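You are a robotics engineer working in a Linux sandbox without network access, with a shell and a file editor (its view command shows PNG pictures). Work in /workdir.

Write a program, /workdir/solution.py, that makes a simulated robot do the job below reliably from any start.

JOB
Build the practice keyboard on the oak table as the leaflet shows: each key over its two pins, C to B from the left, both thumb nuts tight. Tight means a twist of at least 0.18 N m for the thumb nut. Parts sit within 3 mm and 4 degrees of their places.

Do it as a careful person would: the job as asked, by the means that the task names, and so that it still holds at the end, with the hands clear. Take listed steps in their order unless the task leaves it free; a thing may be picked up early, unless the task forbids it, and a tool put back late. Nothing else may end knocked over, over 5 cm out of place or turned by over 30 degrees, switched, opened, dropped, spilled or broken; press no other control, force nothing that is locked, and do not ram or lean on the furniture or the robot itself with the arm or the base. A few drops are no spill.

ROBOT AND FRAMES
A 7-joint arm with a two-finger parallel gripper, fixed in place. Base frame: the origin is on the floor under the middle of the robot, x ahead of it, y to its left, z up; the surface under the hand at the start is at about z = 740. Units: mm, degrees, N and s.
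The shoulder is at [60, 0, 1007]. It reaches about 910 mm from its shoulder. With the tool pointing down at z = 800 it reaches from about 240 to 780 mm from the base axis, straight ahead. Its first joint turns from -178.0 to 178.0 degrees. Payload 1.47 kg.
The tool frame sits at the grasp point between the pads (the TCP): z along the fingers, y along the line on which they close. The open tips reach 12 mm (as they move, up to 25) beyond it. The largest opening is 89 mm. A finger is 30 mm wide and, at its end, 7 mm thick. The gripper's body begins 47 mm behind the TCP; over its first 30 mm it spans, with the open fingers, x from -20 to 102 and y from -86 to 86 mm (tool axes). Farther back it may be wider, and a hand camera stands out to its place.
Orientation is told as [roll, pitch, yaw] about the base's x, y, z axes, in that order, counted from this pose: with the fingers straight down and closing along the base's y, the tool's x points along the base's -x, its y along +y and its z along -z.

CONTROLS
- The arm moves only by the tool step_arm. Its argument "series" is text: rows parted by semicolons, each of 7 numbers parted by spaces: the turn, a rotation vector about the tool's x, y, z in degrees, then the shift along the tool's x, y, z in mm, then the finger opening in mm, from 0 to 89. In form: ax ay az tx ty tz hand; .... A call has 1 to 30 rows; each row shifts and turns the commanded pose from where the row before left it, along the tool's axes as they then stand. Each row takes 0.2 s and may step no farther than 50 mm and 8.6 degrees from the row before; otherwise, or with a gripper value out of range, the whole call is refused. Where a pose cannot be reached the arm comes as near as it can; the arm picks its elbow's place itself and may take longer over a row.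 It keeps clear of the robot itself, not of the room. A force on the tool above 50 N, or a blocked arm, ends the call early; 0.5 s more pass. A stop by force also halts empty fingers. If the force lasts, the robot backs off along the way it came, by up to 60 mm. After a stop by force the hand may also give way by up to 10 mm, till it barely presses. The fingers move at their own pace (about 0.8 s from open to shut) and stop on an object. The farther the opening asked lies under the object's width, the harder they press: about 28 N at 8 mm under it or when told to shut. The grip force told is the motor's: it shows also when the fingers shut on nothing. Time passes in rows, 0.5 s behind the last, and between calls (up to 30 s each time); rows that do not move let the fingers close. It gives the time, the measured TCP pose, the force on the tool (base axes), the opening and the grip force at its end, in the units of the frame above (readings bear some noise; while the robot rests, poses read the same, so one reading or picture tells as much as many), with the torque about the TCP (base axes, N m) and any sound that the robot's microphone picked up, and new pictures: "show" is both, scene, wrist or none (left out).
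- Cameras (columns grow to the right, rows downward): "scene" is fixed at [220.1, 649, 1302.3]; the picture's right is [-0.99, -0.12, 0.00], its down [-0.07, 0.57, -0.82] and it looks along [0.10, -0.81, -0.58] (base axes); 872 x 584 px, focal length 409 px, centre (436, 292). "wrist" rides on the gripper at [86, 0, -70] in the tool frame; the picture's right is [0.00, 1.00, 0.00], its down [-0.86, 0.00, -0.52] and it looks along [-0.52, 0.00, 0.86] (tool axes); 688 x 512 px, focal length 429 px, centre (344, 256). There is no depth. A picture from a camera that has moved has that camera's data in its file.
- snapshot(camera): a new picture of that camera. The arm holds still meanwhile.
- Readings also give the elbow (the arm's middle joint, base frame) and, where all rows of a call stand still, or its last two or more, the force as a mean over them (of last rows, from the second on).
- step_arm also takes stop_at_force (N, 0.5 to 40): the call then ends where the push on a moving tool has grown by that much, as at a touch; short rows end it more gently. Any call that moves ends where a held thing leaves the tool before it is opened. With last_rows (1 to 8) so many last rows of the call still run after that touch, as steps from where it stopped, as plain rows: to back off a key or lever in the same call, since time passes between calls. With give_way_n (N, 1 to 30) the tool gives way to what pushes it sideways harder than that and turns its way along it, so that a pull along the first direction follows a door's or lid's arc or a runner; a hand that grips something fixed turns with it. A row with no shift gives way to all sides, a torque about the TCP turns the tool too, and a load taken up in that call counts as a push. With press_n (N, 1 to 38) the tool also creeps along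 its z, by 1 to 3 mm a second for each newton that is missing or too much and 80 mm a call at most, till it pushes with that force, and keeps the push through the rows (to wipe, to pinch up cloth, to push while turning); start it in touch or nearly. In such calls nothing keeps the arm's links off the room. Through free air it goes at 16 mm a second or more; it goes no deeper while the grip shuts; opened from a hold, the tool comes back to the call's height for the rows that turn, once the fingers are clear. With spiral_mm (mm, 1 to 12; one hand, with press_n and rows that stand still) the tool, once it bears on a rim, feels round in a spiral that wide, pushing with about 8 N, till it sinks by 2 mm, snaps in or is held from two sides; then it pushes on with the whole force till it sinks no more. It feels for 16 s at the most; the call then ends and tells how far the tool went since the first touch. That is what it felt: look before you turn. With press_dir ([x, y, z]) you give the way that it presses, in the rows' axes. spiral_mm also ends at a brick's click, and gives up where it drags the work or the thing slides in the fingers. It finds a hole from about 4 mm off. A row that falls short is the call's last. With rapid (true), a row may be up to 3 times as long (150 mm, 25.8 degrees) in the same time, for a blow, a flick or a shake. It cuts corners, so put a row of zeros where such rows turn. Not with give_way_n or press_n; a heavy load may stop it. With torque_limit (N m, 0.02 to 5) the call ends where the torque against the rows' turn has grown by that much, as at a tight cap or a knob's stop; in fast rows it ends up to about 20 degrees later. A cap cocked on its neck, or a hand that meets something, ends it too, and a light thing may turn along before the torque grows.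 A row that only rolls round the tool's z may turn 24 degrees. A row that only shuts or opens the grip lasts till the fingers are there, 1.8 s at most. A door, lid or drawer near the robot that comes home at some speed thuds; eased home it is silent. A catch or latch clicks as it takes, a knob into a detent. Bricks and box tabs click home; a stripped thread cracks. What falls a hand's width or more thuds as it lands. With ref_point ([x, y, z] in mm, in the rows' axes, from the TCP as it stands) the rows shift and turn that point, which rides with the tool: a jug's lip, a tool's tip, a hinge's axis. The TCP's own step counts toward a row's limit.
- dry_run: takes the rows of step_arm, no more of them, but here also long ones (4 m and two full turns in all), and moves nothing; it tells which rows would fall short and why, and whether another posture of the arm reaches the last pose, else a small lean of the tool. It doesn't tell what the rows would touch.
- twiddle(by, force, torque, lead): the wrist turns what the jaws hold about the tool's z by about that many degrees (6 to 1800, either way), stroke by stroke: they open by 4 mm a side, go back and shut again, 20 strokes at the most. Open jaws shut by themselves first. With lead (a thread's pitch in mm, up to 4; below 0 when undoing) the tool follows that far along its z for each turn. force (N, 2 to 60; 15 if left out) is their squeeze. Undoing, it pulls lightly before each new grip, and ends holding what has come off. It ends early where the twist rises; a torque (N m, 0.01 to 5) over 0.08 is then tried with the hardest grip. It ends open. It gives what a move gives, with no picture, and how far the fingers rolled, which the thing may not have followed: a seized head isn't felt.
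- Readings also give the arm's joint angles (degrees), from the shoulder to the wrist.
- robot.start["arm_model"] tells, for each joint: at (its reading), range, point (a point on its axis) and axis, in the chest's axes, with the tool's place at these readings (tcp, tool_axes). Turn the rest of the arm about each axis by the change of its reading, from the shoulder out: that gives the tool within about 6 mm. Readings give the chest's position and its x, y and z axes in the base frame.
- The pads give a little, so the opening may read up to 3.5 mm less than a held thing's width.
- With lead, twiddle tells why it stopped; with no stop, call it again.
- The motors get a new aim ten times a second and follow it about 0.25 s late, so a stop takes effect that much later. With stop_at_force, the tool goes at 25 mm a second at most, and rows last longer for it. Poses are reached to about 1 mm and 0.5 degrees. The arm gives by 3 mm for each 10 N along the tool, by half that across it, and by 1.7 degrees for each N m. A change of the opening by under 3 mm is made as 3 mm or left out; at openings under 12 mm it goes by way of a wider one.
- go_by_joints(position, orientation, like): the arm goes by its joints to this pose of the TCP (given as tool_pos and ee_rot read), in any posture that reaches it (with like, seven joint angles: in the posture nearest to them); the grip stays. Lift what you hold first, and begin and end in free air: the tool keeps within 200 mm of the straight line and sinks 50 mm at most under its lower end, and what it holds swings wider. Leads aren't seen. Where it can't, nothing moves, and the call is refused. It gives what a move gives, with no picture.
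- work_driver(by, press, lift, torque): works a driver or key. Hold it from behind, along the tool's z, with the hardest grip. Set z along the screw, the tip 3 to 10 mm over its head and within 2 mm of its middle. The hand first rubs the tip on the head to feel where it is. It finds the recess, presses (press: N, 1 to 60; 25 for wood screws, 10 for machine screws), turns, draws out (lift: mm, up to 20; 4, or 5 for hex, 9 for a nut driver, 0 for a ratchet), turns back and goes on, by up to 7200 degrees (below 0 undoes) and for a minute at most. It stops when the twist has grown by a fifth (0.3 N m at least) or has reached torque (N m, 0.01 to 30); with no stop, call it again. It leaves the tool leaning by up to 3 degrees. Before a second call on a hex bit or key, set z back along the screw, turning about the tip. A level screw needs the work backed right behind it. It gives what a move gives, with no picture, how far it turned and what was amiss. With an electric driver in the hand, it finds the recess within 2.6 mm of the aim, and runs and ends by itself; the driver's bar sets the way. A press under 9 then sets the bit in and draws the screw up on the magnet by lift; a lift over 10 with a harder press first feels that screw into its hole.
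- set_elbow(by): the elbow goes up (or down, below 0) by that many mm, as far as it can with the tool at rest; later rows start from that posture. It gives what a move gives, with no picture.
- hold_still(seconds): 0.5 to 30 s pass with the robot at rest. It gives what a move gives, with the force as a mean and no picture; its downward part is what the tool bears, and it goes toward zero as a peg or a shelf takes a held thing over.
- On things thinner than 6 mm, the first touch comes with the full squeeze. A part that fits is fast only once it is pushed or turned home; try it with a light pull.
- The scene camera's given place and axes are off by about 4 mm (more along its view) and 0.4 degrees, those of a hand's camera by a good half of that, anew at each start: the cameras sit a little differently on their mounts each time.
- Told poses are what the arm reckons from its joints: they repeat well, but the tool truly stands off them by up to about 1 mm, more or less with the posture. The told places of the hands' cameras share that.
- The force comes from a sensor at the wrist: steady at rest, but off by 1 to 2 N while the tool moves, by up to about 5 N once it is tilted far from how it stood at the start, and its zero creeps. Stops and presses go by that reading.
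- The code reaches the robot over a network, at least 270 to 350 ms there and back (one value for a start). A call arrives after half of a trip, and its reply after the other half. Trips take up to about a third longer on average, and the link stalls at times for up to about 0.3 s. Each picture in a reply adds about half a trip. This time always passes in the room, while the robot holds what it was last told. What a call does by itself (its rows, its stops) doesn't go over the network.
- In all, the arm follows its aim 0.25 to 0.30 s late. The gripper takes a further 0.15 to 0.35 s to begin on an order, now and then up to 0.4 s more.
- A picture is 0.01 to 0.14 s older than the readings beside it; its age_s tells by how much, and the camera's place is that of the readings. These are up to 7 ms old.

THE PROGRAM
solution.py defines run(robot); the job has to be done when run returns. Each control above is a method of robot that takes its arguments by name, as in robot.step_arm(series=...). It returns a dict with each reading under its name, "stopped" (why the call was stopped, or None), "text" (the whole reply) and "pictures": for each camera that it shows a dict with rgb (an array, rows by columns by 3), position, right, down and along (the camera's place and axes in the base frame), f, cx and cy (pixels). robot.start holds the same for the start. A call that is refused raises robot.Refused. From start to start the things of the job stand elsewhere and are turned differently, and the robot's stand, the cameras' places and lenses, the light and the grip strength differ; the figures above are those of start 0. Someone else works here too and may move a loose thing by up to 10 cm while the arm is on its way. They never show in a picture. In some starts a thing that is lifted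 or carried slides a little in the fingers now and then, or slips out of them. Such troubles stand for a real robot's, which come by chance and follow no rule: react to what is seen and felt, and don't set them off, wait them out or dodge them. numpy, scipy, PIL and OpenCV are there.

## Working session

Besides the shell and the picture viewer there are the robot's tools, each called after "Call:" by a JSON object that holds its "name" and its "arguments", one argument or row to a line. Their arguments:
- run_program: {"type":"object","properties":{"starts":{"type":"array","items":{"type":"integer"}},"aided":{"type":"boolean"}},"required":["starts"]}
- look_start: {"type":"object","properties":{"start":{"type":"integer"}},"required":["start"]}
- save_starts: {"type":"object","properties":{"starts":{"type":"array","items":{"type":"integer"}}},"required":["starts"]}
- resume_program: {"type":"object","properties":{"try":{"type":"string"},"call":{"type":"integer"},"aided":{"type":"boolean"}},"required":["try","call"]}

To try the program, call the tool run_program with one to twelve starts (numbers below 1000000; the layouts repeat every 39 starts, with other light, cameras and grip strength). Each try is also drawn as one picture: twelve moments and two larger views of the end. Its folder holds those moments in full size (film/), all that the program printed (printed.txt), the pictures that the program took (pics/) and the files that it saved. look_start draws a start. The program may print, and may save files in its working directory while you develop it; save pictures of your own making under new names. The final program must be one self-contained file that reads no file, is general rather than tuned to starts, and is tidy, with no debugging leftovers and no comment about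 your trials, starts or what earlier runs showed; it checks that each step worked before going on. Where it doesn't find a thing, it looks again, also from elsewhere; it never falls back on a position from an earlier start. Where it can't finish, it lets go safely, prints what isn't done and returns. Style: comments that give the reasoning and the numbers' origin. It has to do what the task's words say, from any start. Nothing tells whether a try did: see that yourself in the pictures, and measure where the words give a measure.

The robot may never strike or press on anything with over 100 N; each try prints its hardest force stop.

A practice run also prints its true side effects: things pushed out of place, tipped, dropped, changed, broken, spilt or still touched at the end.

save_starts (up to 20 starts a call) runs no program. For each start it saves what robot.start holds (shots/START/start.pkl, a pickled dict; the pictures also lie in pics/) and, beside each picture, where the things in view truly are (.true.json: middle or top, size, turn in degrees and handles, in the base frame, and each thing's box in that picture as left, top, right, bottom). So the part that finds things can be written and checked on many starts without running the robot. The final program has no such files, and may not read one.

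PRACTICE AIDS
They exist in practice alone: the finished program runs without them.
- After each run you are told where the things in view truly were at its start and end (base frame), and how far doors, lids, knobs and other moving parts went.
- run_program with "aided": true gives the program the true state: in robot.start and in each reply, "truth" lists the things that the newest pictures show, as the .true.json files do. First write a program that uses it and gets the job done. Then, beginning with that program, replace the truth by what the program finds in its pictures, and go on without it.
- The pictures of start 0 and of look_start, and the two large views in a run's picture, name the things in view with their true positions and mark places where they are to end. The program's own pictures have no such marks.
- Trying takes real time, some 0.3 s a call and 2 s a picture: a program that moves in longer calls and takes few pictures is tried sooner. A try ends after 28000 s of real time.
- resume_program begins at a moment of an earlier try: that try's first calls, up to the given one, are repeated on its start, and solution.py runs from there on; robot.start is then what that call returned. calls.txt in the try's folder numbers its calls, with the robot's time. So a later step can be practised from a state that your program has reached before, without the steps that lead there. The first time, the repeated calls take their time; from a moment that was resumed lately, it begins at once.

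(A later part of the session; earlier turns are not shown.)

```bash
cd /workdir/src; cat d_vision.py
```

```text
# ---------------------------------------------------------------- seeing

def sample(image, uv):
    """Colours at pixel positions of any array shape (pixel centres lie at +0.5)."""
    flat = (uv.reshape(-1, 2) - .5).astype(np.float32)
    padded = np.pad(flat, ((0, -len(flat) % 512), (0, 0))).reshape(-1, 512, 2)
    out = cv2.remap(image, padded, None, cv2.INTER_LINEAR, borderMode=cv2.BORDER_REPLICATE)
    return out.reshape(-1, *image.shape[2:])[:len(flat)].reshape(*uv.shape[:-1], *image.shape[2:])


def camera_pose(picture):
    u, _, v = np.linalg.svd(np.array([picture['right'], picture['down'], picture['along']]).T)
    T = np.eye(4)
    T[:3, :3], T[:3, 3] = u @ v, picture['position']
    return T


class Camera:
    """The hand camera's place on the tool as told, the correction for how it really sits, and its white balance."""

    def __init__(self, picture, tool):
        self.on_tool = inv(tool) @ camera_pose(picture)
        self.correction, self.gain = np.eye(4), np.ones(3, np.float32)

    def balance(self, views, frame):
        """Take out the colour cast.  The front felt never glares; in plain light its colours are 1 : 1.65 : 1.17."""
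        gain = np.array([1, 1.65, 1.17]) / tint(views, frame, grid(pose(z=19), np.arange(-130, -88, 8),
                                                                  np.arange(-70, 71, 10)).reshape(-1, 3))
        self.gain = (gain / gain.min()).astype(np.float32)


class View:
    def __init__(self, picture, opening, camera):
        self.image = picture['rgb'].astype(np.float32)
        self.f, self.centre = picture['f'], np.array([picture['cx'], picture['cy']])
        self.camera, self.told = camera, camera_pose(picture)
        self.tool = self.told @ inv(camera.on_tool)
        self.clear = np.zeros(self.image.shape[:2], np.uint8)
        self.clear[3:-3, 3:-3] = 1
        # Each finger hides the outline of a pad that widens into a knuckle.
        tip, inner = tip_length(opening), opening / 2
        for side in (-1, 1):
            for thick, start, end, half in ((8, 1, -24, 16), (14, -19, -46, 16), (60, -46, -62, 20)):
                self.hide(apply(self.tool, box(-half, half, side * inner, side * (inner + thick),
                                               tip + start, tip + end)))

    def hide(self, corners):
        """Leave out the part of the picture that this convex thing fills."""
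        fill = np.linspace(corners[:, None], corners[None], 12).reshape(-1, 3)
        fill = fill[(fill - self.eye[:3, 3]) @ self.eye[:3, 2] > 5]
        if len(fill):
            cv2.fillConvexPoly(self.clear, cv2.convexHull(np.round(self.project(fill)).astype(np.int32)), 0)

    @cached_property
    def holes(self):
        return find_holes(self)

    @cached_property
    def ridges(self):
        """How clear an edge (0 to 1) runs within a pixel of each place in the picture."""
        slope = np.hypot(*np.gradient(cv2.GaussianBlur(self.image, (0, 0), .8), axis=(0, 1))).max(2)
        return cv2.GaussianBlur(np.clip(slope / 4 - .5, 0, 1) * self.clear, (0, 0), .8)

    @property
    def eye(self):
        return self.told @ self.camera.correction

    def project(self, points, eye=None):
        eye = self.eye if eye is None else eye
        local = (points - eye[:3, 3]) @ eye[:3, :3]
        return local[..., :2] / np.maximum(local[..., 2:], 1.) * self.f + self.centre

    def on_level(self, uv, z):
        """Where the rays through these pixels meet the height z."""
        eye = self.eye
        rays = np.c_[(uv - self.centre) / self.f, np.ones(len(uv))] @ eye[:3, :3].T
        return eye[:3, 3] + rays * (z - eye[2, 3]) / np.minimum(rays[:, 2:], -.05)

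    def sees(self, uv):
        return sample(self.clear, uv) > 0

    def colours(self, points):
        uv = self.project(points)
        return np.minimum(sample(self.image, uv) * self.camera.gain, 255), self.sees(uv)


def grid(T, xs, ys):
    return apply(T, np.stack(np.broadcast_arrays(xs[:, None], ys[None, :], 0.), -1))


def mosaic(views, points):
    """Mean colour of these points over the views, and whether any view shows them."""
    total, count = 0, 0
    for view in views:
        colour, seen = view.colours(points)
        total, count = total + colour * seen[..., None], count + seen
    return total / np.maximum(count, 1)[..., None], count > 0


def outline(shape, T, view):
    """Points on the edges that the view shows of a shape at T, their outward normals in the picture, and tones."""
    spacing = 6 * np.linalg.norm(apply(T, shape.solids[0][0].mean(0)) - view.eye[:3, 3]) / view.f
    pieces = shape.solids + shape.patches
    flat = [view.project(apply(T, corners)).astype(np.float32) for corners, _ in pieces]
    rings = [cv2.convexHull(uv, returnPoints=False)[:, 0] for uv in flat]
    sides = []
    for uv, ring in zip(flat, rings):
        along = uv[np.roll(ring, -1)] - uv[ring]
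        sides.append(np.c_[along[:, 1], -along[:, 0]] / (np.linalg.norm(along, axis=1)[:, None] + 1e-9))
    points, normals, tones, owner = [], [], [], []
    for k, ((corners, tone), ring) in enumerate(zip(pieces, rings)):
        for a, b, normal in zip(corners[ring], corners[np.roll(ring, -1)], sides[k]):
            # Holes are small but tell the most, so they are sampled more densely.
            n = int(np.ceil(np.linalg.norm(b - a) / spacing * (1 if k < len(shape.solids) else 2)))
            points.append(a + (b - a) * (np.arange(n)[:, None] + 1) / (n + 1))
            normals += [normal] * n
            tones += [tone] * n
            owner += [k] * n
    points, normals, tones, owner = np.vstack(points), np.array(normals), np.array(tones), np.array(owner)
    uv = view.project(apply(T, points))
    keep = view.sees(uv + 3 * normals) & view.sees(uv - 3 * normals)
    for k in range(len(shape.solids)):
        hidden = np.all(((uv[:, None] - flat[k][rings[k]]) * sides[k]).sum(2) < 1.5, axis=1)
        keep &= ~(hidden & (owner != k) & (owner < len(shape.solids)))
    return points[keep], normals[keep], tones[keep], owner[keep]


def find_edges(view, uv, normals, tones, reach):
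    """The offset (pixels, outward) and strength of the clearest edge within reach of each point."""
    steps = np.arange(-reach - 1.5, reach + 1.51, .5)
    across = normals[:, ::-1] * [1, -1]
    line = uv[:, None] + steps[:, None] * normals[:, None]
    profile = sum(sample(view.image, line + k * across[:, None]) for k in (-1, 0, 1)) / 3
    drop, steps = profile[:, :-3] - profile[:, 3:], steps[:-3] + .75
    strength = np.where(tones.any(1)[:, None], np.maximum((drop * tones[:, None]).sum(2), 0),
                        np.linalg.norm(drop, axis=2) / 1.5)
    best = (strength * (1 - .3 * (steps / (reach + 1)) ** 2)).argmax(1)
    peak = strength[np.arange(len(uv)), best]
    weight = np.maximum(strength - peak[:, None] / 2, 0) * (abs(steps - steps[best][:, None]) <= 1.5)
    return (weight * steps).sum(1) / (weight.sum(1) + 1e-9), peak


EDGE = 6.   # grey levels across 1.5 pixels; grain and wood figure stay under it
ON_TABLE = np.array([10, 10, 1e-3, 1e-3, 1e-3, 5])


def fit(shape, T, views, leeway=ON_TABLE, reaches=(3, 1.5), calibrate=False):
    """Move a shape from T till its edges lie on those in the views.

    leeway is how far it is expected to be off (shift and turn in its own axes).  With calibrate, the camera's
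    correction is fitted too.  Returns the pose and, for each piece, [edge points in view, those that agree].
    """
    camera = views[0].camera
    leeway = np.r_[leeway, 5, 5, 5, .5, .5, .5] if calibrate else np.asarray(leeway, float)
    start, mount, x = T, camera.correction, np.zeros(len(leeway))

    def state(x):
        return start @ twist(x[:3], x[3:6]), mount @ twist(x[6:9], x[9:]) if calibrate else mount

    def misses(x):
        T, correction = state(x)
        return np.concatenate([((view.project(apply(T, points), view.told @ correction) - target) * normals).sum(1)
                               for view, points, target, normals in matches])

    tally = np.zeros((len(shape.solids + shape.patches), 2))
    for reach in reaches:
        matches, owners, tally = [], [], tally * 0
        for view in views:
            points, normals, tones, owner = outline(shape, T, view)
            if len(points):
                uv = view.project(apply(T, points))
                offset, strength = find_edges(view, uv, normals, tones, reach)
                clear = strength > EDGE
                matches.append((view, points[clear], (uv + offset[:, None] * normals)[clear], normals[clear]))
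                owners += list(owner[clear])
                np.add.at(tally[:, 0], owner, 1)
        if len(owners) < 8:
            return T, tally
        for scale in (reach, reach / 2, .5):
            miss = misses(x)
            J = np.stack([(misses(x + 1e-3 * unit) - miss) / 1e-3 for unit in np.eye(len(x))], 1)
            weight = 1 / (1 + (miss / scale) ** 2)
            x = x - np.linalg.solve(J.T @ (J * weight[:, None]) + np.diag(1 / leeway ** 2),
                                    J.T @ (weight * miss) + x / leeway ** 2)
        T, camera.correction = state(x)
        np.add.at(tally[:, 1], owners, abs(misses(x)) < 1.2)
    return T, tally


def agreement(tally):
    return tally[:, 1].sum() / max(tally[:, 0].sum(), 1)


def find_frame(views):
    """The frame's pose from its front felt, a green patch of 164 by 63, or None."""
    cell = 2.5
    xs, ys = np.arange(-300, 900, cell), np.arange(-800, 900, cell)
    colour, seen = mosaic(views, grid(pose(z=TABLE + 19), xs, ys))
    green = seen & (colour[..., 1] > 1.15 * colour[..., 0] + 5) & (colour[..., 1] > colour[..., 2] + 5)
    best = (.6, None)
    for contour in cv2.findContours(green.astype(np.uint8), cv2.RETR_EXTERNAL, cv2.CHAIN_APPROX_SIMPLE)[0]:
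        corners = cv2.boxPoints(cv2.minAreaRect(contour))[:, ::-1] * cell + [xs[0], ys[0]]
        short, long = sorted((corners[1] - corners[0], corners[2] - corners[1]), key=np.linalg.norm)
        if abs(np.linalg.norm(long) - 164) < 25 and abs(np.linalg.norm(short) - 63) < 20:
            for way in (short, -short):
                guess = pose(*corners.mean(0), TABLE, np.degrees(np.arctan2(way[1], way[0]))) @ pose(x=109.6)
                T, tally = fit(FRAME, guess, views, reaches=(10, 5, 3), leeway=[10, 10, 5, 1e-3, 1e-3, 5])
                best = max(best, (agreement(tally) + .3, T), key=lambda pair: pair[0])
    return None if best[1] is None else pose(*best[1][:2, 3], TABLE, yaw_of(best[1]))


def find_holes(view):
    """Pixels of dark spots that are lighter all round at 5.4 mm: just beyond any hole, just within any part."""
    cell, height, width = .7, *view.clear.shape
    foot = view.eye[:2, 3]
    corners = view.on_level(np.array([[0, 0], [width, 0], [0, height], [width, height]]), 762)[:, :2]
    low, high = np.maximum(corners.min(0), foot - 450), np.minimum(corners.max(0), foot + 450)
    points = grid(pose(z=762), np.arange(low[0], high[0], cell), np.arange(low[1], high[1], cell))
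    colour, seen = view.colours(points)
    light = cv2.GaussianBlur(np.log(colour + 12), (0, 0), 1.2)
    ring = cv2.circle(np.zeros((17, 17), np.uint8), (8, 8), 8, 1)
    depth = (cv2.erode(light, ring) - light).max(2) * cv2.erode(seen.astype(np.uint8), ring)
    found = []
    for i, j in np.argwhere((depth > .15) & (depth == cv2.dilate(depth, np.ones((13, 13))))):
        near = np.s_[max(i - 7, 0):i + 8, max(j - 7, 0):j + 8]
        weight = np.maximum(depth[near] - .2 * depth[i, j], 0)
        found.append((points[near] * weight[..., None]).sum((0, 1)) / weight.sum())
    return view.project(np.reshape(found, (-1, 3)))


class Part:
    def __init__(self, shape, T, score=1.):
        self.shape, self.pose, self.score = shape, T, score

    @property
    def middle(self):
        return apply(self.pose, self.shape.middle)

    @property
    def flat(self):
        """Whether it lies on the bare table with both ends."""
        corners = self.shape.corners
        z, front = apply(self.pose, corners)[:, 2] - corners[:, 2].min(), corners[:, 0] < self.shape.middle[0]
        return max(z[front].min(), z[~front].min()) < TABLE + 6 and abs(self.pose[2, 1]) < .2

    def holds(self, points, margin=0.):
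        """Which of these points lie inside it, or within the margin (one for each of its axes, if need be)."""
        local = apply(inv(self.pose), points)
        return np.any([np.all((local > corners.min(0) - margin) & (local < corners.max(0) + margin), -1)
                       for corners, _ in self.shape.solids], 0)

    def covers(self, points, margin):
        return self.holds(points, np.array([margin, margin, np.inf]))

    @property
    def spine(self):
        shape = self.shape
        return apply(self.pose, [[x, 0, shape.top - 6] for x in np.linspace(shape.front + 8, shape.back - 8, 30)])


def tint(views, T, points):
    """Median colour of these points of a part, or NaN where no view shows them."""
    colours = [c for colour, seen in (view.colours(apply(T, points)) for view in views) for c in colour[seen]]
    return np.median(colours, 0) + 4 if colours else np.full(3, np.nan)


def right_colours(shape, T, views):
    """Colours are compared as ratios, which exposure hardly changes.

    Against red, the table has 0.6 to 0.8 of green and 0.3 to 0.55 of blue, a key's tail over 0.83 and 0.54.
    """
    def along(z, *xs):
        return tint(views, T, [[x, 0, z] for x in xs])

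    if shape.kind in ('white', 'sharp'):
        tail, end = along(18, 10, 18, 26, 34), along(18, 60, 72, 84, 94)
        if not tail[1] > .8 * tail[0] or not tail[2] > .48 * tail[0] or end[1] < max(.79 * end[0], .5 * tail[1]):
            return False
        top = along(shape.height, -35, -45, -55, -65, -75, -85)
        if shape.kind == 'white':
            return top[2] > .8 * top[0] and top[1] > .6 * tail[1]
        return top[2] > .6 * top[0] and top[1] < .9 * tail[1]
    if shape.kind == 'nut':
        ring = circle(0, 5.6 if shape.quarters else 8, 14)
        top = tint(views, T, ring)
        plain = any(seen.all() and np.ptp(colour[:, 0]) < .3 * top[0]
                    for colour, seen in (view.colours(apply(T, ring)) for view in views))
        return plain and top[1] > .66 * top[0] and top[2] < 1.02 * top[0] and top[0] > 90
    top = along(shape.height, -70, -45, -20, 20, 45, 70)
    return top[1] < .6 * top[0] if shape.kind == 'rail' else top[2] > .8 * top[0]


def dot_miss(shape, T, views):
    """How far (degrees) the hue of a white key's dot is from this key's; white and the grey letter add no hue."""
    disc = np.vstack([shape.dot, (shape.dot + shape.dot.mean(0)) / 2])
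    colours = np.vstack([colour[seen] for colour, seen in (view.colours(apply(T, disc)) for view in views)])
    if len(colours) < 12:
        return 180.
    r, g, b = colours.mean(0) / tint(views, T, [[x, 0, 18] for x in (-50, -70, -90, -105, -115)])
    return abs(wrap(np.degrees(np.arctan2(np.sqrt(3) * (g - b), 2 * r - g - b)) - shape.hue))


def confirm(shape, T, views, reaches=(3, 1.5)):
    """The part, if the views bear out a shape lying about at T; else None."""
    T, tally = fit(shape, T, views, reaches=reaches)
    solids, holes = tally[:len(shape.solids)], tally[len(shape.solids):]
    if solids[:, 0].min() < 8 or holes[:, 0].sum() < 4 or not right_colours(shape, T, views):
        return None
    score = min(agreement(solids), (solids[:, 1] / solids[:, 0]).min() + .2, agreement(holes) + .25)
    if shape.kind == 'white':
        score -= dot_miss(shape, T, views) / 150
    # A block has its holes on both faces; only its sloping nose tells which is up.
    if shape is BLOCK and agreement(fit(rolled(BLOCK, 2), T, views)[1][:1]) > agreement(solids) + .06:
        shape = rolled(BLOCK, 2)
    return Part(shape, T, score) if score > (.7 if shape.kind in ('nut', 'rail') else .5) else None


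def sits(shape, goal, view):
    """Whether the view, taken from over the back of the frame, shows the part seated at goal."""
    T, tally = fit(shape, goal, [view], [.7, .4, .5, .2, .3, .4], (4, 2))
    if agreement(tally[:len(shape.solids)]) < .5 or np.linalg.norm((T - goal)[:2, 3]) > 2.5:
        return False
    if shape.kind not in ('white', 'sharp'):
        return True
    # A key caught on its neighbour stands high in front, where the slanting view then shows it too far forward.
    y, front, plain = (shape.dot[:, 1].mean(), -148.5, -110) if shape.kind == 'white' else (0, -90.5, -70)
    own, inside, outside = (tint([view], goal, [[x, y + d, shape.height] for d in (-2, 0, 2)])
                            for x in (plain, front + 4.5, front - 7))
    return np.linalg.norm(outside - own) > 2 * np.linalg.norm(inside - own) + 20


def find_parts(views, frame):
    """The parts that lie the right way up on the table.  Holes at the right distance suggest them."""
    found, holes = [], [view.holes for view in views]
    for shapes, z in (([SHARP, *WHITE_KEYS.values()], 18), ([BLOCK], 32), ([RAIL], 14), ([NUT, NUT_UPTURNED], 14)):
        spots = np.vstack([view.on_level(uv, TABLE + z) for view, uv in zip(views, holes)])
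        spots = spots[~Part(BOARD, frame).covers(spots, 0), :2]
        spots = spots[~np.tril(np.linalg.norm(spots[:, None] - spots, axis=2) < 2, -1).any(1)]
        first, last = shapes[0].holes[0], shapes[0].holes[-1]
        apart = np.linalg.norm(spots[:, None] - spots, axis=2)
        for i, j in np.argwhere(abs(apart - (last - first)) <= min(last - first, 3)):
            way = spots[j] - (spots[i] if i != j else SHOULDER)   # a nut is taken to face outward
            T = pose(*(spots[i] + spots[j]) / 2, TABLE, np.degrees(np.arctan2(way[1], way[0])))
            T = T @ pose(-(first + last) / 2)
            if any(part.shape in shapes and part.score > .75 and abs(part.pose - T)[:3, 3].max() < 4
                   for part in found):
                continue
            near = [view for view in views
                    if view.colours(apply(T, [[x, 0, z] for x in (shapes[-1].front, 0, shapes[-1].back)]))[1].any()]
            for shape in shapes if near else ():
                if right_colours(shape, T, near) and (shape.kind != 'white' or dot_miss(shape, T, near) < 60):
                    found += filter(None, [confirm(shape, T, near, (4, 2, 1.5))])
    parts = []
    # Any hole may pass for a nut, and an upturned nut for an upright one, so these give way.
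    for part in sorted(found, key=lambda part: (part.shape.kind == 'nut', part.shape is NUT, -part.score)):
        if not any(other.covers(part.spine, 2).any() for other in parts):
            parts.append(part)
    return parts


def straight_edges(views):
    """The ends of straight, roughly level edges that stand clear of the table, triangulated from the views."""
    slopes = [np.stack(np.gradient(cv2.GaussianBlur(view.image, (0, 0), 1), axis=(1, 0)), -1) for view in views]
    heights = TABLE + np.array([(a, b) for a, b in product(np.arange(-6, 110, 2.), repeat=2) if abs(a - b) < 50])
    edges = []
    for view in views:
        lines = [cv2.createLineSegmentDetector().detect(channel.astype(np.uint8))[0]
                 for channel in (view.image[..., 0], view.image[..., 2])]
        for ends in np.vstack([found for found in lines if found is not None]).reshape(-1, 2, 2) + .5:
            if np.linalg.norm(ends[1] - ends[0]) < 45 or not view.sees(np.linspace(*ends, 5)).all():
                continue
            # Try all heights for the two ends: at the right ones every view has the same change of colour there.
            a, b = (view.on_level(np.tile(end, (len(heights), 1)), z[:, None]) for end, z in zip(ends, heights.T))
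            points, changes = np.linspace(a, b, 12)[1:-1], []
            for other, slope in zip(views, slopes):
                uv = other.project(points)
                across = (uv[-1] - uv[0])[:, ::-1] * [1, -1] / np.linalg.norm(uv[-1] - uv[0], axis=1)[:, None]
                change = sum(sample(np.ascontiguousarray(slope[..., k]), uv) * across[:, k, None] for k in (0, 1))
                changes.append(change * other.sees(uv)[..., None])
            own = changes[views.index(view)]
            match = sum(np.minimum((change * own).sum(2) / ((own ** 2).sum(2) + 4), 1.2) for change in changes).mean(0)
            best = match.argmax()
            if match[best] > 2 and heights[best].mean() > TABLE + 8:
                edges.append(np.array([a[best], b[best]]))
    return edges


def askew(way, frame):
    """The angle between a direction and the nearest of the frame's axes."""
    return abs((np.degrees(np.arctan2(way[1], way[0])) - yaw_of(frame) + 45) % 90 - 45)


def likeness(shape, T, tally, views):
    """How well a fitted shape, lying any way up, accounts for what the views show."""
    solids, patches = tally[:len(shape.solids)], tally[len(shape.solids):]
    r, g, b = tint(views, T, [[x, 0, shape.top] for x in (-12, 10, 18, 26, 34, 60)])
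    if not {'rail': g < .6 * r, 'block': b > .8 * r}.get(shape.kind, g > .8 * r and b > .48 * r):
        return 0.
    score = min(agreement(solids), ((solids[:, 1] + 2) / (solids[:, 0] + 4)).min() + .3)
    if patches[:, 0].sum() > 10:
        score += .4 * (agreement(patches) - .5)
    if shape.kind == 'white':   # the ivory on its top is bluer than the wood under it
        blue = []
        for z, way in ((18, 1), (0, -1)):
            face = T @ shape.turn @ pose(-70, 0, z)
            facing = [view for view in views if way * apply(inv(face), view.eye[:3, 3])[2] > 50]
            r, _, b = tint(facing, face, [[x, 0, 0] for x in range(-45, 40, 5)])
            blue.append(way * (b / r - .72))
        score += np.clip(blue, -.1, .1)[~np.isnan(blue)].sum()
    return score


def poses_along(shape, edges, views):
    """Poses that lay an upper edge of the shape along one of these edges, the likeliest first."""
    guesses, slides = [], np.arange(shape.front + 20, shape.back - 20, 3.)
    for edge, turn, side in product(edges, (0, 180), (-.5, .5)):
        T = edge @ pose(yaw=turn) @ pose(0, side * shape.width, -shape.top)
        hits, count = np.zeros(len(slides)), 100.
        for view in views:
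            uv = view.project(apply(T, outline(shape, T, view)[0] - slides[:, None, None] * [1, 0, 0]))
            if uv.size:
                hits, count = hits + sample(view.ridges, uv).sum(1), count + view.sees(uv).sum(1)
        guesses.append(((hits / count).max(), T @ pose(-slides[(hits / count).argmax()])))
    return [T for _, T in sorted(guesses, key=lambda guess: -guess[0])]


def find_fallen(views, wanted, known, frame):
    """Long parts that lie any way up, on the table or on other things; wanted tells how many of each shape.

    Edges that belong to nothing known suggest them.  On the frame only what lies askew is told from the rest.
    """
    def accounted_for(points, margin, parts=known):
        on_frame = Part(BOARD, frame).covers(points, 6).mean() > .8 and askew(points[-1] - points[0], frame) < 2.5
        return on_frame or any(part.holds(points, margin).mean() > .6 for part in parts)

    edges, options, found = [], [], []
    for ends in sorted(straight_edges(views), key=lambda ends: -np.linalg.norm(ends[1] - ends[0])):
        repeated = any(abs(apply(inv(edge), ends) * [0, 1, .5]).max() < 2 for edge in edges)
        if not repeated and not accounted_for(np.linspace(*ends, 10), np.array([5, 3, 12])):
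            dx, dy, dz = ends[1] - ends[0]
            edges.append(pose(*ends.mean(0), *np.degrees([np.arctan2(dy, dx), -np.arctan2(dz, np.hypot(dx, dy))])))
    # The rail is the same upside down.
    for shape in (rolled(shape, quarters) for shape in wanted for quarters in range(2 if shape is RAIL else 4)):
        guesses = [T for T in poses_along(shape, edges[:30], views) if not accounted_for(Part(shape, T).spine, 0)]
        for T in guesses[:8]:
            T, tally = fit(shape, T, views, [10, 5, 8, 5, 4, 3], (6, 3, 1.5))
            part = Part(shape, T, likeness(shape, T, tally, views))
            if part.score > .65 and tally[:, 0].sum() > 150 and part.spine[:, 2].min() > TABLE:
                options.append(part)
    for part in sorted(options, key=lambda part: -part.score):
        if sum(other.shape.upright is part.shape.upright for other in found) < wanted[part.shape.upright] \
                and not accounted_for(part.spine, 0) and not accounted_for(part.spine, np.array([0, 5, 20]), found):
            if part.flat:
                level = pose(*part.pose[:2, 3], TABLE, yaw_of(part.pose)) @ part.shape.rest
                part.pose = fit(part.shape, level, views)[0]
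            # The rail's ends are alike; with the outer one as its back it is easier to reach.
            if part.shape.upright is RAIL and abs(wrap(yaw_of(part.pose) - bearing(part.middle))) > 90:
                part.pose = part.pose @ pose(yaw=180)
            found.append(part)
    return found


def brass_spots(views, z):
    """Places at this height that are yellower than the plain wood round them, the yellowest first."""
    xs, ys = np.arange(-300, 1000, 3.), np.arange(-800, 1000, 3.)
    colour, seen = mosaic(views, grid(pose(z=z), xs, ys))
    r, g, b = np.moveaxis(colour.astype(np.float32) + 4, 2, 0)
    yellow = (g - b) / (r + 30)
    excess = cv2.GaussianBlur(yellow, (0, 0), 1.5) - cv2.GaussianBlur(yellow, (0, 0), 6)
    wood = cv2.blur((seen & (abs(g / r - .7) < .15) & (abs(b / r - .45) < .2)).astype(np.float32), (21, 21))
    peaks = np.argwhere((excess > .03) & (wood > .6) & (excess == cv2.dilate(excess, np.ones((9, 9)))))
    return [np.array([xs[i], ys[j], z]) for i, j in sorted(peaks, key=lambda ij: -excess[tuple(ij)])]


def find_tumbled(views, count, known):
    """So many nuts that stand on their rims."""
    found = []
    for spot in [spot for spot in brass_spots(views, TABLE + 18) if not any(p.covers(spot, 3) for p in known)][:6]:
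        fits = [fit(NUT_ON_RIM, pose(*spot[:2], TABLE, yaw), views, [10, 10, 1e-3, 1e-3, 1e-3, 20], (6, 3, 1.5))
                for yaw in range(0, 360, 30)]
        T, tally = max(fits, key=lambda fitted: agreement(fitted[1]))
        r, g, b = tint(views, T, [[x, y, 24] for x in (-2, 2) for y in range(-8, 9, 2)])
        if agreement(tally) > .6 and tally[1, 0] > 3 and g > .7 * r and g - b > .33 * r:
            found.append(Part(NUT_ON_RIM, T, agreement(tally)))
    return sorted(found, key=lambda part: -part.score)[:count]


def find_leaflet(views, frame):
    """The middle of the leaflet's lower edge: 443 mm of white paper that begin behind the frame."""
    best, xs, ys = (-np.inf, None), np.arange(110, 420, 3.), np.arange(-600, 600, 5.)
    colour, _ = mosaic(views, grid(frame @ pose(z=3), np.arange(-200, 720, 3.), np.arange(-750, 750, 3.)))
    paper = np.clip(colour.min(2) / (colour.max(2) + 20), .4, .75).astype(np.float32)
    for yaw in range(-30, 31):
        strip = sample(paper, (grid(pose(yaw=yaw), xs, ys)[..., 1::-1] + [750, 200]) / 3 + .5)
        step = cv2.blur(strip[3:] - strip[:-3], (89, 2), borderType=cv2.BORDER_CONSTANT)
        i, j = np.unravel_index(step.argmax(), step.shape)
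        best = max(best, (step[i, j], frame @ pose(yaw=yaw) @ pose(xs[i] + 3, ys[j])), key=lambda b: b[0])
    return best[1] if best[0] > .08 else None
```

```bash
cd /workdir/src; cat e_plan.py; sed -n 1,300p f_job.py
```

```text
# ---------------------------------------------------------------- room to move

def hand_points(opening):
    """Points on the outside of the fingers, knuckles, camera and wrist, in the tool's axes."""
    tip, inner = tip_length(opening), opening / 2
    fingers = [[x, side * (inner + out), tip - up] for x in np.linspace(-15, 15, 5) for side in (-1, 1)
               for out, up in ((0, 0), (3.5, 0), (7, 0), (7, 10), (10, 20), (12, 35))]
    return np.vstack([fingers, box(-20, 20, -inner - 42, inner + 42, tip - 50, -100), box(60, 105, -25, 25, -47, -100),
                      box(-65, -30, -20, 20, -90, -150), box(-50, 50, -50, 50, -150, -280)])


def part_points(shape):
    corners = np.vstack([corners for corners, _ in shape.solids])
    (_, right, _), (_, left, _) = corners.min(0), corners.max(0)
    return np.array([[x, y, 0] for x in np.linspace(shape.front, shape.back, 12) for y in (right, left)])


def gap_to(part, points):
    """About how far the points stay from a part; below zero inside it."""
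    local, gaps = apply(inv(part.pose), points), []
    for corners, _ in part.shape.solids:
        low = [*corners.min(0)[:2], -np.inf]
        gaps.append(np.maximum(low - local, local - corners.max(0)).max(-1).min())
    return min(gaps)


def gap_to_leaflet(leaflet, points):
    x, y, z = apply(inv(leaflet), points).reshape(-1, 3).T
    return np.max([abs(y) - 222, z - 268, .512 * z - .859 * x, x - 175], 0).min()


def arc_of(T):
    """A tool pose as radius, bearing, height, the wrist's turn against the bearing, lean and side lean."""
    yaw, pitch, roll = Rotation.from_matrix(T[:3, :3] * [1, -1, -1]).as_euler('ZYX', degrees=True)
    toward = bearing(T[:2, 3])
    return np.array([radius(T[:2, 3]), toward, T[2, 3], wrap(yaw - toward), -pitch, roll])


def stages(arcs):
    """The poses at these arcs.  A swing must stay within 200 mm of its chord, so a long one is made in two."""
    return [hand_pose(*polar(r, toward), z, toward + wrist, lean, side) for a, b in zip(arcs, arcs[1:])
            for r, toward, z, wrist, lean, side in np.linspace(a, b, int(abs(b[1] - a[1]) / 75) + 2)[1:]]


def blend(start, end):
    """Poses along the straight way, at most 10 mm and 3 degrees apart."""
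    shift, turn = end[:3, 3] - start[:3, 3], turn_of(inv(start) @ end)
    n = int(max(np.linalg.norm(shift) / 10, np.linalg.norm(turn) / 3)) + 1
    return [twist(shift * k / n, (0, 0, 0)) @ start @ twist((0, 0, 0), turn * k / n) for k in range(1, n + 1)]


class Grasp(namedtuple('Grasp', 'tool width opening side', defaults=[0])):
    """The tool's pose on a part, the part's width there, the opening round it, and the hand's sideways lean."""

    @property
    def eased(self):
        """The pose for letting go.  The pads tip a part by all their lean or by none of it; half is taken back."""
        return pose(roll=-self.side / 2) @ self.tool


@cache
def any_grasps(shape):
    """Grasps that will do to move a part, the deep and upright ones near its middle first.

    Leaning the hand adds up to 150 mm of reach.  Beyond 30 degrees sideways the upper finger would miss a key.
    """
    options = []
    for corners, _ in shape.solids:
        (front, right, bottom), (back, left, top) = corners.min(0), corners.max(0)
        bottom = 0 if shape is NUT else bottom
        edges = [np.linspace([front, y, top], [back, y, top], int(back - front)) for y in (right, left)]
        leans = [(lean, side, 20) for lean in (0, 15, 30, 45) for side in range(-30, 31, 5)] + [(0, 0, 7), (15, 0, 9)]
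        for x, turn, (lean, side, depth) in product(
                np.linspace(front + 11, back - 11, int(back - front) // 20 + 1), (0, 180), leans):
            # Leaning sideways, the fingers straddle the part's upper 9 mm.
            opening = (left - right) * np.cos(np.radians(side)) + 9 * np.sin(np.radians(abs(side))) + 8
            tool = pose(x, (left + right) / 2, top - 4.5, roll=side) @ hand_pose(0, 0, 0, turn, lean)
            fingers = hand_points(opening)
            tool = tool @ pose(z=(apply(tool, fingers)[:, 2].min() - max(bottom + 1.5, top - depth)) / -tool[2, 2])
            # Both pads have to cover 10 mm of a top edge.
            covered = min(((abs(p[:, 0]) < 15) & (p[:, 2] < tip_length(opening) - 2.5)).sum()
                          for p in (apply(inv(tool), edge) for edge in edges))
            if covered >= 10 and gap_to(Part(shape, np.eye(4)), apply(tool, fingers)) > 1:
                options.append((3 * abs(side) + lean + abs(x) / 3 + 20 - depth, Grasp(tool, left - right, opening, side)))
    return [grasp for _, grasp in sorted(options, key=lambda option: option[0])]


def tipping_grasps(shape):
    """Grasps across a fallen nut's disc, each with the pose in which the hand leaves it a quarter turn on.

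    The hand can lean 60 degrees with the camera on top, 30 with it underneath.  From its rim a nut need only be
    tipped past 50 degrees.  The disc's middle lies just inside the fingertips, at the corner that ends lowest.
    """
    first, last, middle, inside, turns = {1: (-15, 60, 12.9, 6, (180, 167, 193)),
                                          2: (60, -30, 5, 3, sorted(range(-150, 181, 30), key=abs))}[shape.quarters]
    fingers, back = hand_points(NUT.width), pose(z=inside - tip_length(NUT.width))
    take, leave = hand_pose(0, 0, middle, 0, first) @ back, hand_pose(0, 0, 0, 0, last) @ back
    take = take @ pose((1.5 - apply(take, fingers)[:, 2].min()) / take[2, 0])
    leave = raised(leave, 1.5 - apply(leave, fingers)[:, 2].min())
    return [(Grasp(pose(yaw=turn) @ take, NUT.width, 38), leave) for turn in turns]


def slanting_grasp(shape):
    """A grasp with the fingers leaning 45 degrees toward the back end.  Leaning the other way, they hold it on end."""
    return min((grasp for grasp in any_grasps(shape) if not grasp.side and grasp.tool[0, 2] > .7),
               key=lambda grasp: abs(grasp.tool[0, 3]))


# ---------------------------------------------------------------- the job

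Hold = namedtuple('Hold', 'places tips opening pins lowest')
# places: where along the part the fingers go; they then pass between the rows of pins and leave the holes in view.
# tips: the fingertips' height over the part's underside.  opening: round the part, to take it and to leave it.
# pins: the top of what the part goes over.  lowest: the fingertips stay above the neighbours, whose top this is.
HOLDS = {'white': Hold((-26, 23), 7, 20, PIN_TOP, KEY_TOP),
         'sharp': Hold((-26, 23), 7, 20, PIN_TOP, KEY_TOP),
         'block': Hold((37,), 20, 35, STUD_TOP, KEY_TOP),
         'rail': Hold((20,), 6, 22, STUD_TOP, KEY_TOP + 12),
         'nut': Hold((0,), 3, 35, STUD_TOP, NUT_SEAT)}
CARRY = 96.         # a carried part's underside over the table, clear of the studs
LOOK_OPENING = 50.  # leaves a part in view between the fingers
# Holes leave about 0.7 mm of play, and the hand is off by about as much: after a miss it tries the next millimetre.
NUDGES = [pose(x, y) for x, y in sorted(product(range(-2, 3), repeat=2), key=np.linalg.norm)[:13]]
TWIST, LEAST_TWIST = .27, .21   # N m: the job asks for 0.18
PITCH = 1.          # the studs are M6
IN_HAND = np.array([10, .5, 3, .5, 3, .3])   # the pads leave a part free only to slide and tip between them


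class Job:
    def __init__(self, robot):
        self.robot, self.arm = robot, Arm(robot)
        self.camera = Camera(robot.start['pictures']['wrist'], self.arm.at)
        self.frame = self.leaflet = None
        self.loose = []     # the parts on the table
        self.built = []     # the parts on the frame
        self.spots = []     # where long parts have lain: known to be bare table
        self.bumps = []     # tool poses at which the fingers have met something
        self.held = None    # the part in the fingers, with its pose on the tool
        self.todo = [list(step) for step in STEPS]

    # ---- moving

    def room(self, points, ignore=None):
        """The least gap between these points and anything known."""
        points = points.reshape(-1, 3)
        gaps = [radius(points.T).min() - 90]
        if self.leaflet is not None:
            gaps.append(gap_to_leaflet(self.leaflet, points) - 5)
        if self.frame is not None:
            gaps += [gap_to(Part(shape, self.frame), points) for shape in (BOARD, PINS)]
        return min(gaps + [gap_to(part, points) for part in self.loose + self.built if part is not ignore])

    def can_reach(self, *poses):
        return all(abs(arc_of(T)[3]) < 168 and self.arm.joints(T) is not None for T in poses)

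    def route(self, goal, opening, around=None):
        """Poses and joint angles that lead to goal, if need be by way of a higher or nearer arc; or None."""
        arm, body = self.arm, hand_points(opening)
        if self.held:
            body = np.vstack([body, apply(self.held.pose, part_points(self.held.shape))])
        start, end = arc_of(arm.aim), arc_of(goal)
        start[3] = np.clip(start[3], -165, 165)
        routes = [[start, end]] + [[start, (start + end) / 2 + [0, 0, up, 0, 0, 0], end] for up in (0, 30)]
        for aside, up, r in product((0, 10, -10), (10, 80, 200), (650, 570, 490, 410, 330)):
            z = max(start[2], end[2]) + up
            routes.append([start, np.r_[r, start[1] + aside, z, start[3:]], np.r_[r, end[1] + aside, z, end[3:]], end])
        ends = np.array([apply(T, body) for T in (arm.forward(arm.angles)[0], goal)])
        for route in routes:
            poses = stages(route)
            angles = [arm.joints(T) for T in poses]
            if any(q is None for q in angles):
                continue
            way = np.array([apply(T, body) for a, b in zip([arm.angles] + angles, angles) for T in arm.path(a, b)])
            if self.room(way) > min(14, self.room(ends) - 1) and way[..., 2].min() > ends[..., 2].min() - 10 \
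                    and (around is None or gap_to(around, way) > 0):
                return list(zip(poses, angles))
        return None

    def travel(self, goal, opening=None, around=None):
        arm = self.arm
        if opening is not None and abs(arm.width - opening) > 3:
            arm.grip(opening)
        route = self.route(goal, arm.width, around)
        if route is None:
            raise Trouble('there is no free way for the hand')
        for T, angles in route:
            self.arrive(T, arm.swing(T, angles))

    def arrive(self, goal, stopped):
        if stopped or np.linalg.norm((self.arm.at - goal)[:3, 3]) > 8:
            raise Trouble(stopped or 'the arm has fallen short')

    def move(self, goal, step=15, opening=None):
        self.arrive(goal, self.arm.line(goal, step, opening))

    def feel(self, goal, step, force):
        """Move straight and gently.  False if something was in the way."""
        return not self.arm.line(goal, step, stop_at_force=force)

    # ---- looking

    def look(self):
        view = View(self.robot.snapshot(camera='wrist')['pictures']['wrist'], self.arm.width, self.camera)
        if self.leaflet is not None:
            view.hide(apply(self.leaflet, LEAFLET))
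        return view

    def overlook(self, *stations):
        """Pictures from above, one from each radius and bearing that the hand can get to."""
        views = []
        for r, toward in stations:
            toward = min(toward, MAST - 35)
            # Leaning 31 degrees, the camera looks straight down.  Farther out it passes over the leaflet.
            T = hand_pose(0, 0, 0, toward, np.interp(r, (400, 450, 700, 790), (22, 31, 31, 50)))
            T[:3, 3] = np.r_[polar(r, toward), np.interp(r, (380, 600), (1100, 1170))] \
                - T[:3, :3] @ self.camera.on_tool[:3, 3]
            with suppress(Trouble):
                self.travel(T, 89)
                views.append(self.look())
        if not views:
            raise Trouble('the hand cannot get to where it could see')
        return views

    def look_round(self, attempt=0):
        """Two arcs of overlapping pictures that cover the table on both sides of the frame."""
        shift, near, far = ((0, 390, 690), (12, 480, 780), (-12, 340, 600))[attempt % 3]
        toward = bearing(self.frame[:2, 3]) + shift
        return self.overlook(*[(far, toward + turn) for turn in (-42, -14, 14, 42)],
                             *[(near, toward + turn) for turn in (58, 29, 0, -29, -58)])

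    def look_at(self, point):
        """Renew what is known of the table round a point, with views from four sides."""
        r, aside = radius(point), np.degrees(120 / max(radius(point), 340))
        self.update(self.overlook(*[(np.clip(r + out, 340, 780), bearing(point) + turn)
                                    for out, turn in ((-30, -aside), (100, 0), (-30, aside), (-130, 0))]))

    def survey(self):
        """Find the frame, learn how the camera sits, and find the leaflet and the parts."""
        views = []
        for station in [(420, b) for b in (15, 50, -20, 85, -55)] + [(690, b) for b in range(-50, 100, 28)]:
            views += self.overlook(station)
            self.frame = find_frame(views)
            if self.frame is not None:
                break
        else:
            raise Trouble('the frame is not to be seen')
        views += self.look_round()
        self.camera.balance(views, self.frame)
        self.leaflet = find_leaflet(views, self.frame)
        if self.leaflet is None:
            raise Trouble('the leaflet is not to be seen')
        for view in views:
            view.hide(apply(self.leaflet, LEAFLET))
        self.calibrate(views)
        self.loose = find_parts(views, self.frame)
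        if self.missing():
            self.loose = find_parts(views + self.look_round(1), self.frame)

    def missing(self):
        """How many parts of each shape are still needed and not known to lie on the table."""
        return Counter(place.shape for step in self.todo for place in step) \
            - Counter(part.shape.upright for part in self.loose)

    def calibrate(self, views):
        """Views of the felts from all sides show how the camera sits; those from where keys go in place the frame."""
        close = []
        for x, y, z, yaw in ((-30, -20, 180, -100), (-30, 20, 180, 100), (0, 45, 120, 0), (0, -45, 120, 0)):
            self.travel(self.frame @ hand_pose(x, y, z, yaw), 89)
            close.append(self.look())
        leeway = [10, 10, 1, 1e-3, 1e-3, 5]
        frame, tally = fit(FRAME, self.frame, views + close, leeway, (20, 10, 5, 3, 1.5), calibrate=True)
        frame, tally = fit(FRAME, frame, close[2:], leeway, (2, 1.5))
        if agreement(tally) < .7:
            raise Trouble('the frame cannot be measured')
        self.frame = frame

    def update(self, views):
        """Take the parts that these views show in place of those remembered there."""
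        found = [part for part in find_parts(views, self.frame) if part.shape.kind == 'nut'
                 or Part(part.shape, fit(part.shape, part.pose, views, [10, 5, 4, 1, 2, 3], (4, 2))[0]).flat]
        for part in self.loose:
            if any(other.covers(part.spine, 2).mean() > .3 for other in found):
                continue
            if not any(view.colours(part.spine)[1].all() for view in views):
                found.append(part)
            elif part.flat and not part.shape.quarters:   # a hole may have been at the rim of the picture
                found += filter(None, [confirm(part.shape, part.pose, views)])
        self.loose = found
        wanted = dict([(shape, count) for shape, count in self.missing().items() if shape is not NUT][:3])
        if wanted:
            self.loose += find_fallen(views, wanted, self.loose + self.built, self.frame)
        if self.missing()[NUT]:
            self.loose += find_tumbled(views, self.missing()[NUT], self.loose + [Part(BOARD, self.frame)])

    # ---- taking a part

    def clearance(self, T, opening, part):
        """The room for the fingers round a part; 3 mm less for each time that they have met something there."""
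        bumps = sum(np.linalg.norm((T - bump)[:3, 3]) < 10 and abs(T[:3, 1] @ bump[:3, 1]) > .95 for bump in self.bumps)
        return min(self.room(apply(T, hand_points(opening)), part), 10) - 3 * bumps

    def upright_grasp(self, part, ignore=None):
        """A grasp with which the part can be set in, or None."""
        hold, width, options = HOLDS[part.shape.kind], part.shape.width, []
        turns = {'rail': (0, 180), 'nut': range(0, 360, 30)}.get(part.shape.kind, (0,))
        for (rank, x), turn in product(enumerate(hold.places), turns):
            tool = pose(yaw=turn) @ hand_pose(x, 0, hold.tips + tip_length(width), 0)
            T = part.pose @ tool
            gap = self.clearance(T, hold.opening, ignore or part)
            if gap > -.5 and self.can_reach(T, raised(T, CARRY)):
                # Close beside a neighbour the fingers open 3 mm less.
                grasp = Grasp(tool, width, hold.opening - 3 * (gap < 3))
                options.append((min(gap, 5) - rank - abs(arc_of(T)[3]) / 200, grasp))
        return max(options, key=lambda option: option[0])[1] if options else None

    def can_take(self, part, grasp, ignore=None):
        T = part.pose @ grasp.tool
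        return self.clearance(T, grasp.opening, ignore or part) > 1 \
            and apply(T, hand_points(grasp.opening))[:, 2].min() > TABLE + .5 \
            and self.room(apply(T @ pose(z=-CARRY), hand_points(LOOK_OPENING)), part) > 10 \
            and self.can_reach(T, raised(T, 40), T @ pose(z=-CARRY))

    def ready(self, part, ignore=None):
        """Whether a part can be dealt with where it lies: taken to be set in or, if it has fallen over, righted."""
        if part.shape.quarters and part.shape.upright is NUT:
            return any(self.can_take(part, grasp, ignore) for grasp, _ in tipping_grasps(part.shape))
        if part.shape.quarters:
            return part.flat and self.can_take(part, slanting_grasp(part.shape), ignore)
        return part.flat and bool(self.upright_grasp(part, ignore))

    def free_spots(self, part, ready=True):
        """Poses in which the part can lie on the table (ready, and with reach to spare), the nearest first."""
        shape = part.shape
        places = [spot @ pose(yaw=turn) @ pose(-shape.middle[0]) @ shape.rest
                  for spot, turn in product(self.spots, (0, 180))]
        places = [T for T in places if self.room(apply(T, part_points(shape)), part) > 3
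                  and (not ready or all(self.ready(Part(shape, pose(x) @ T), part) for x in (0, 8)))]
        return sorted(places, key=lambda T: np.linalg.norm(Part(shape, T).spine - part.spine))

    def take(self, part, grasp):
        """Look closely and grip."""
        shape = part.shape
        self.travel(part.pose @ grasp.tool @ pose(z=-CARRY), LOOK_OPENING)
        seen, tally = fit(shape, part.pose, [self.look()], reaches=(12, 6, 3, 1.5))
        if agreement(tally) < .6 or not shape.quarters and agreement(tally[len(shape.solids):]) < .4:
            raise Trouble(f'the {shape.name} is not where it was')
        part.pose = seen
        self.close_on(part, grasp)
        self.loose.remove(part)
        if shape.kind in ('white', 'sharp', 'block') and part.flat:
            self.spots.append(pose(*part.middle[:2], TABLE, yaw_of(part.pose)))

    def close_on(self, part, grasp):
        arm, T = self.arm, part.pose @ grasp.tool
        self.move(T @ pose(z=-50), opening=grasp.opening)
        self.move(T @ pose(z=-36))
        if not self.feel(T, 3, 5) and np.linalg.norm((arm.at - T)[:3, 3]) > 3:
            self.bumps.append(T)
            raise Trouble(f'the fingers met something at the {part.shape.name}')
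        arm.grip(0)
        if not grasp.width - 4 < arm.width < max(grasp.width + 3, grasp.opening - 2):
            raise Trouble(f'the {part.shape.name} is not in the fingers')
        self.held = Part(part.shape, inv(grasp.tool))

    def lift(self):
        self.move(raised(self.arm.aim, 40))
        self.move(self.arm.aim @ pose(z=40 - CARRY))

    def put_down(self, place):
        """Lower the held part the last few millimetres on to the table, and leave it."""
        arm = self.arm
        self.feel(raised(place, -2) @ inv(self.held.pose), 2, 3)
        arm.grip(arm.width + 8)
        self.held = None
        self.move(arm.aim @ pose(z=-CARRY))

    def carry_to(self, place):
        T = place @ inv(self.held.pose)
        self.travel(raised(T, CARRY))
        self.move(raised(T, 25))

    def lay_aside(self):
        """Lay the held part on the nearest free spot, where it is ready if possible.  Returns it as it lies."""
        part = Part(self.held.shape, self.arm.at @ self.held.pose)
        for place in self.free_spots(part) + self.free_spots(part, False):
            T = place @ inv(self.held.pose)
            if self.room(apply(T, hand_points(self.arm.width + 8))) > 1 \
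                    and self.can_reach(T, raised(T, CARRY), T @ pose(z=-CARRY)):
                self.carry_to(place)
                self.put_down(place)
                self.loose.append(Part(part.shape, place))
                return self.loose[-1]
        raise Trouble(f'there is no room to lay the {part.shape.name} down')

    def standing_room(self, part):
        """A pose on end for a fallen part, in which the hand can leave it and take it again from its top side."""
        upright = part.shape.upright
        tools = inv(part.shape.turn) @ slanting_grasp(part.shape).tool, slanting_grasp(upright).tool
        options = []
        for spot, along, yaw in product(self.spots, (-70, 0, 70), range(0, 360, 45)):
            foot = apply(spot, [along, 0, 0])
            stand = pose(*foot, yaw, 90) @ pose(-upright.back, 0, -upright.top / 2)
            poses = [T for tool in tools for T in (stand @ tool, raised(stand @ tool, CARRY),
                                                   stand @ tool @ pose(z=-CARRY))]
            # Best is far from other things, from the ends of the arm's reach, and from the mast on its left.
            wrists = [(apply(T, [0, 0, -270]), arc_of(T)[3]) for T in poses]
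            strain = max(abs(radius(p) - 480) + abs(turn) / 2 + 4 * max(bearing(p) - 60, 0) for p, turn in wrists)
            if self.room(foot, part) > 15:
```

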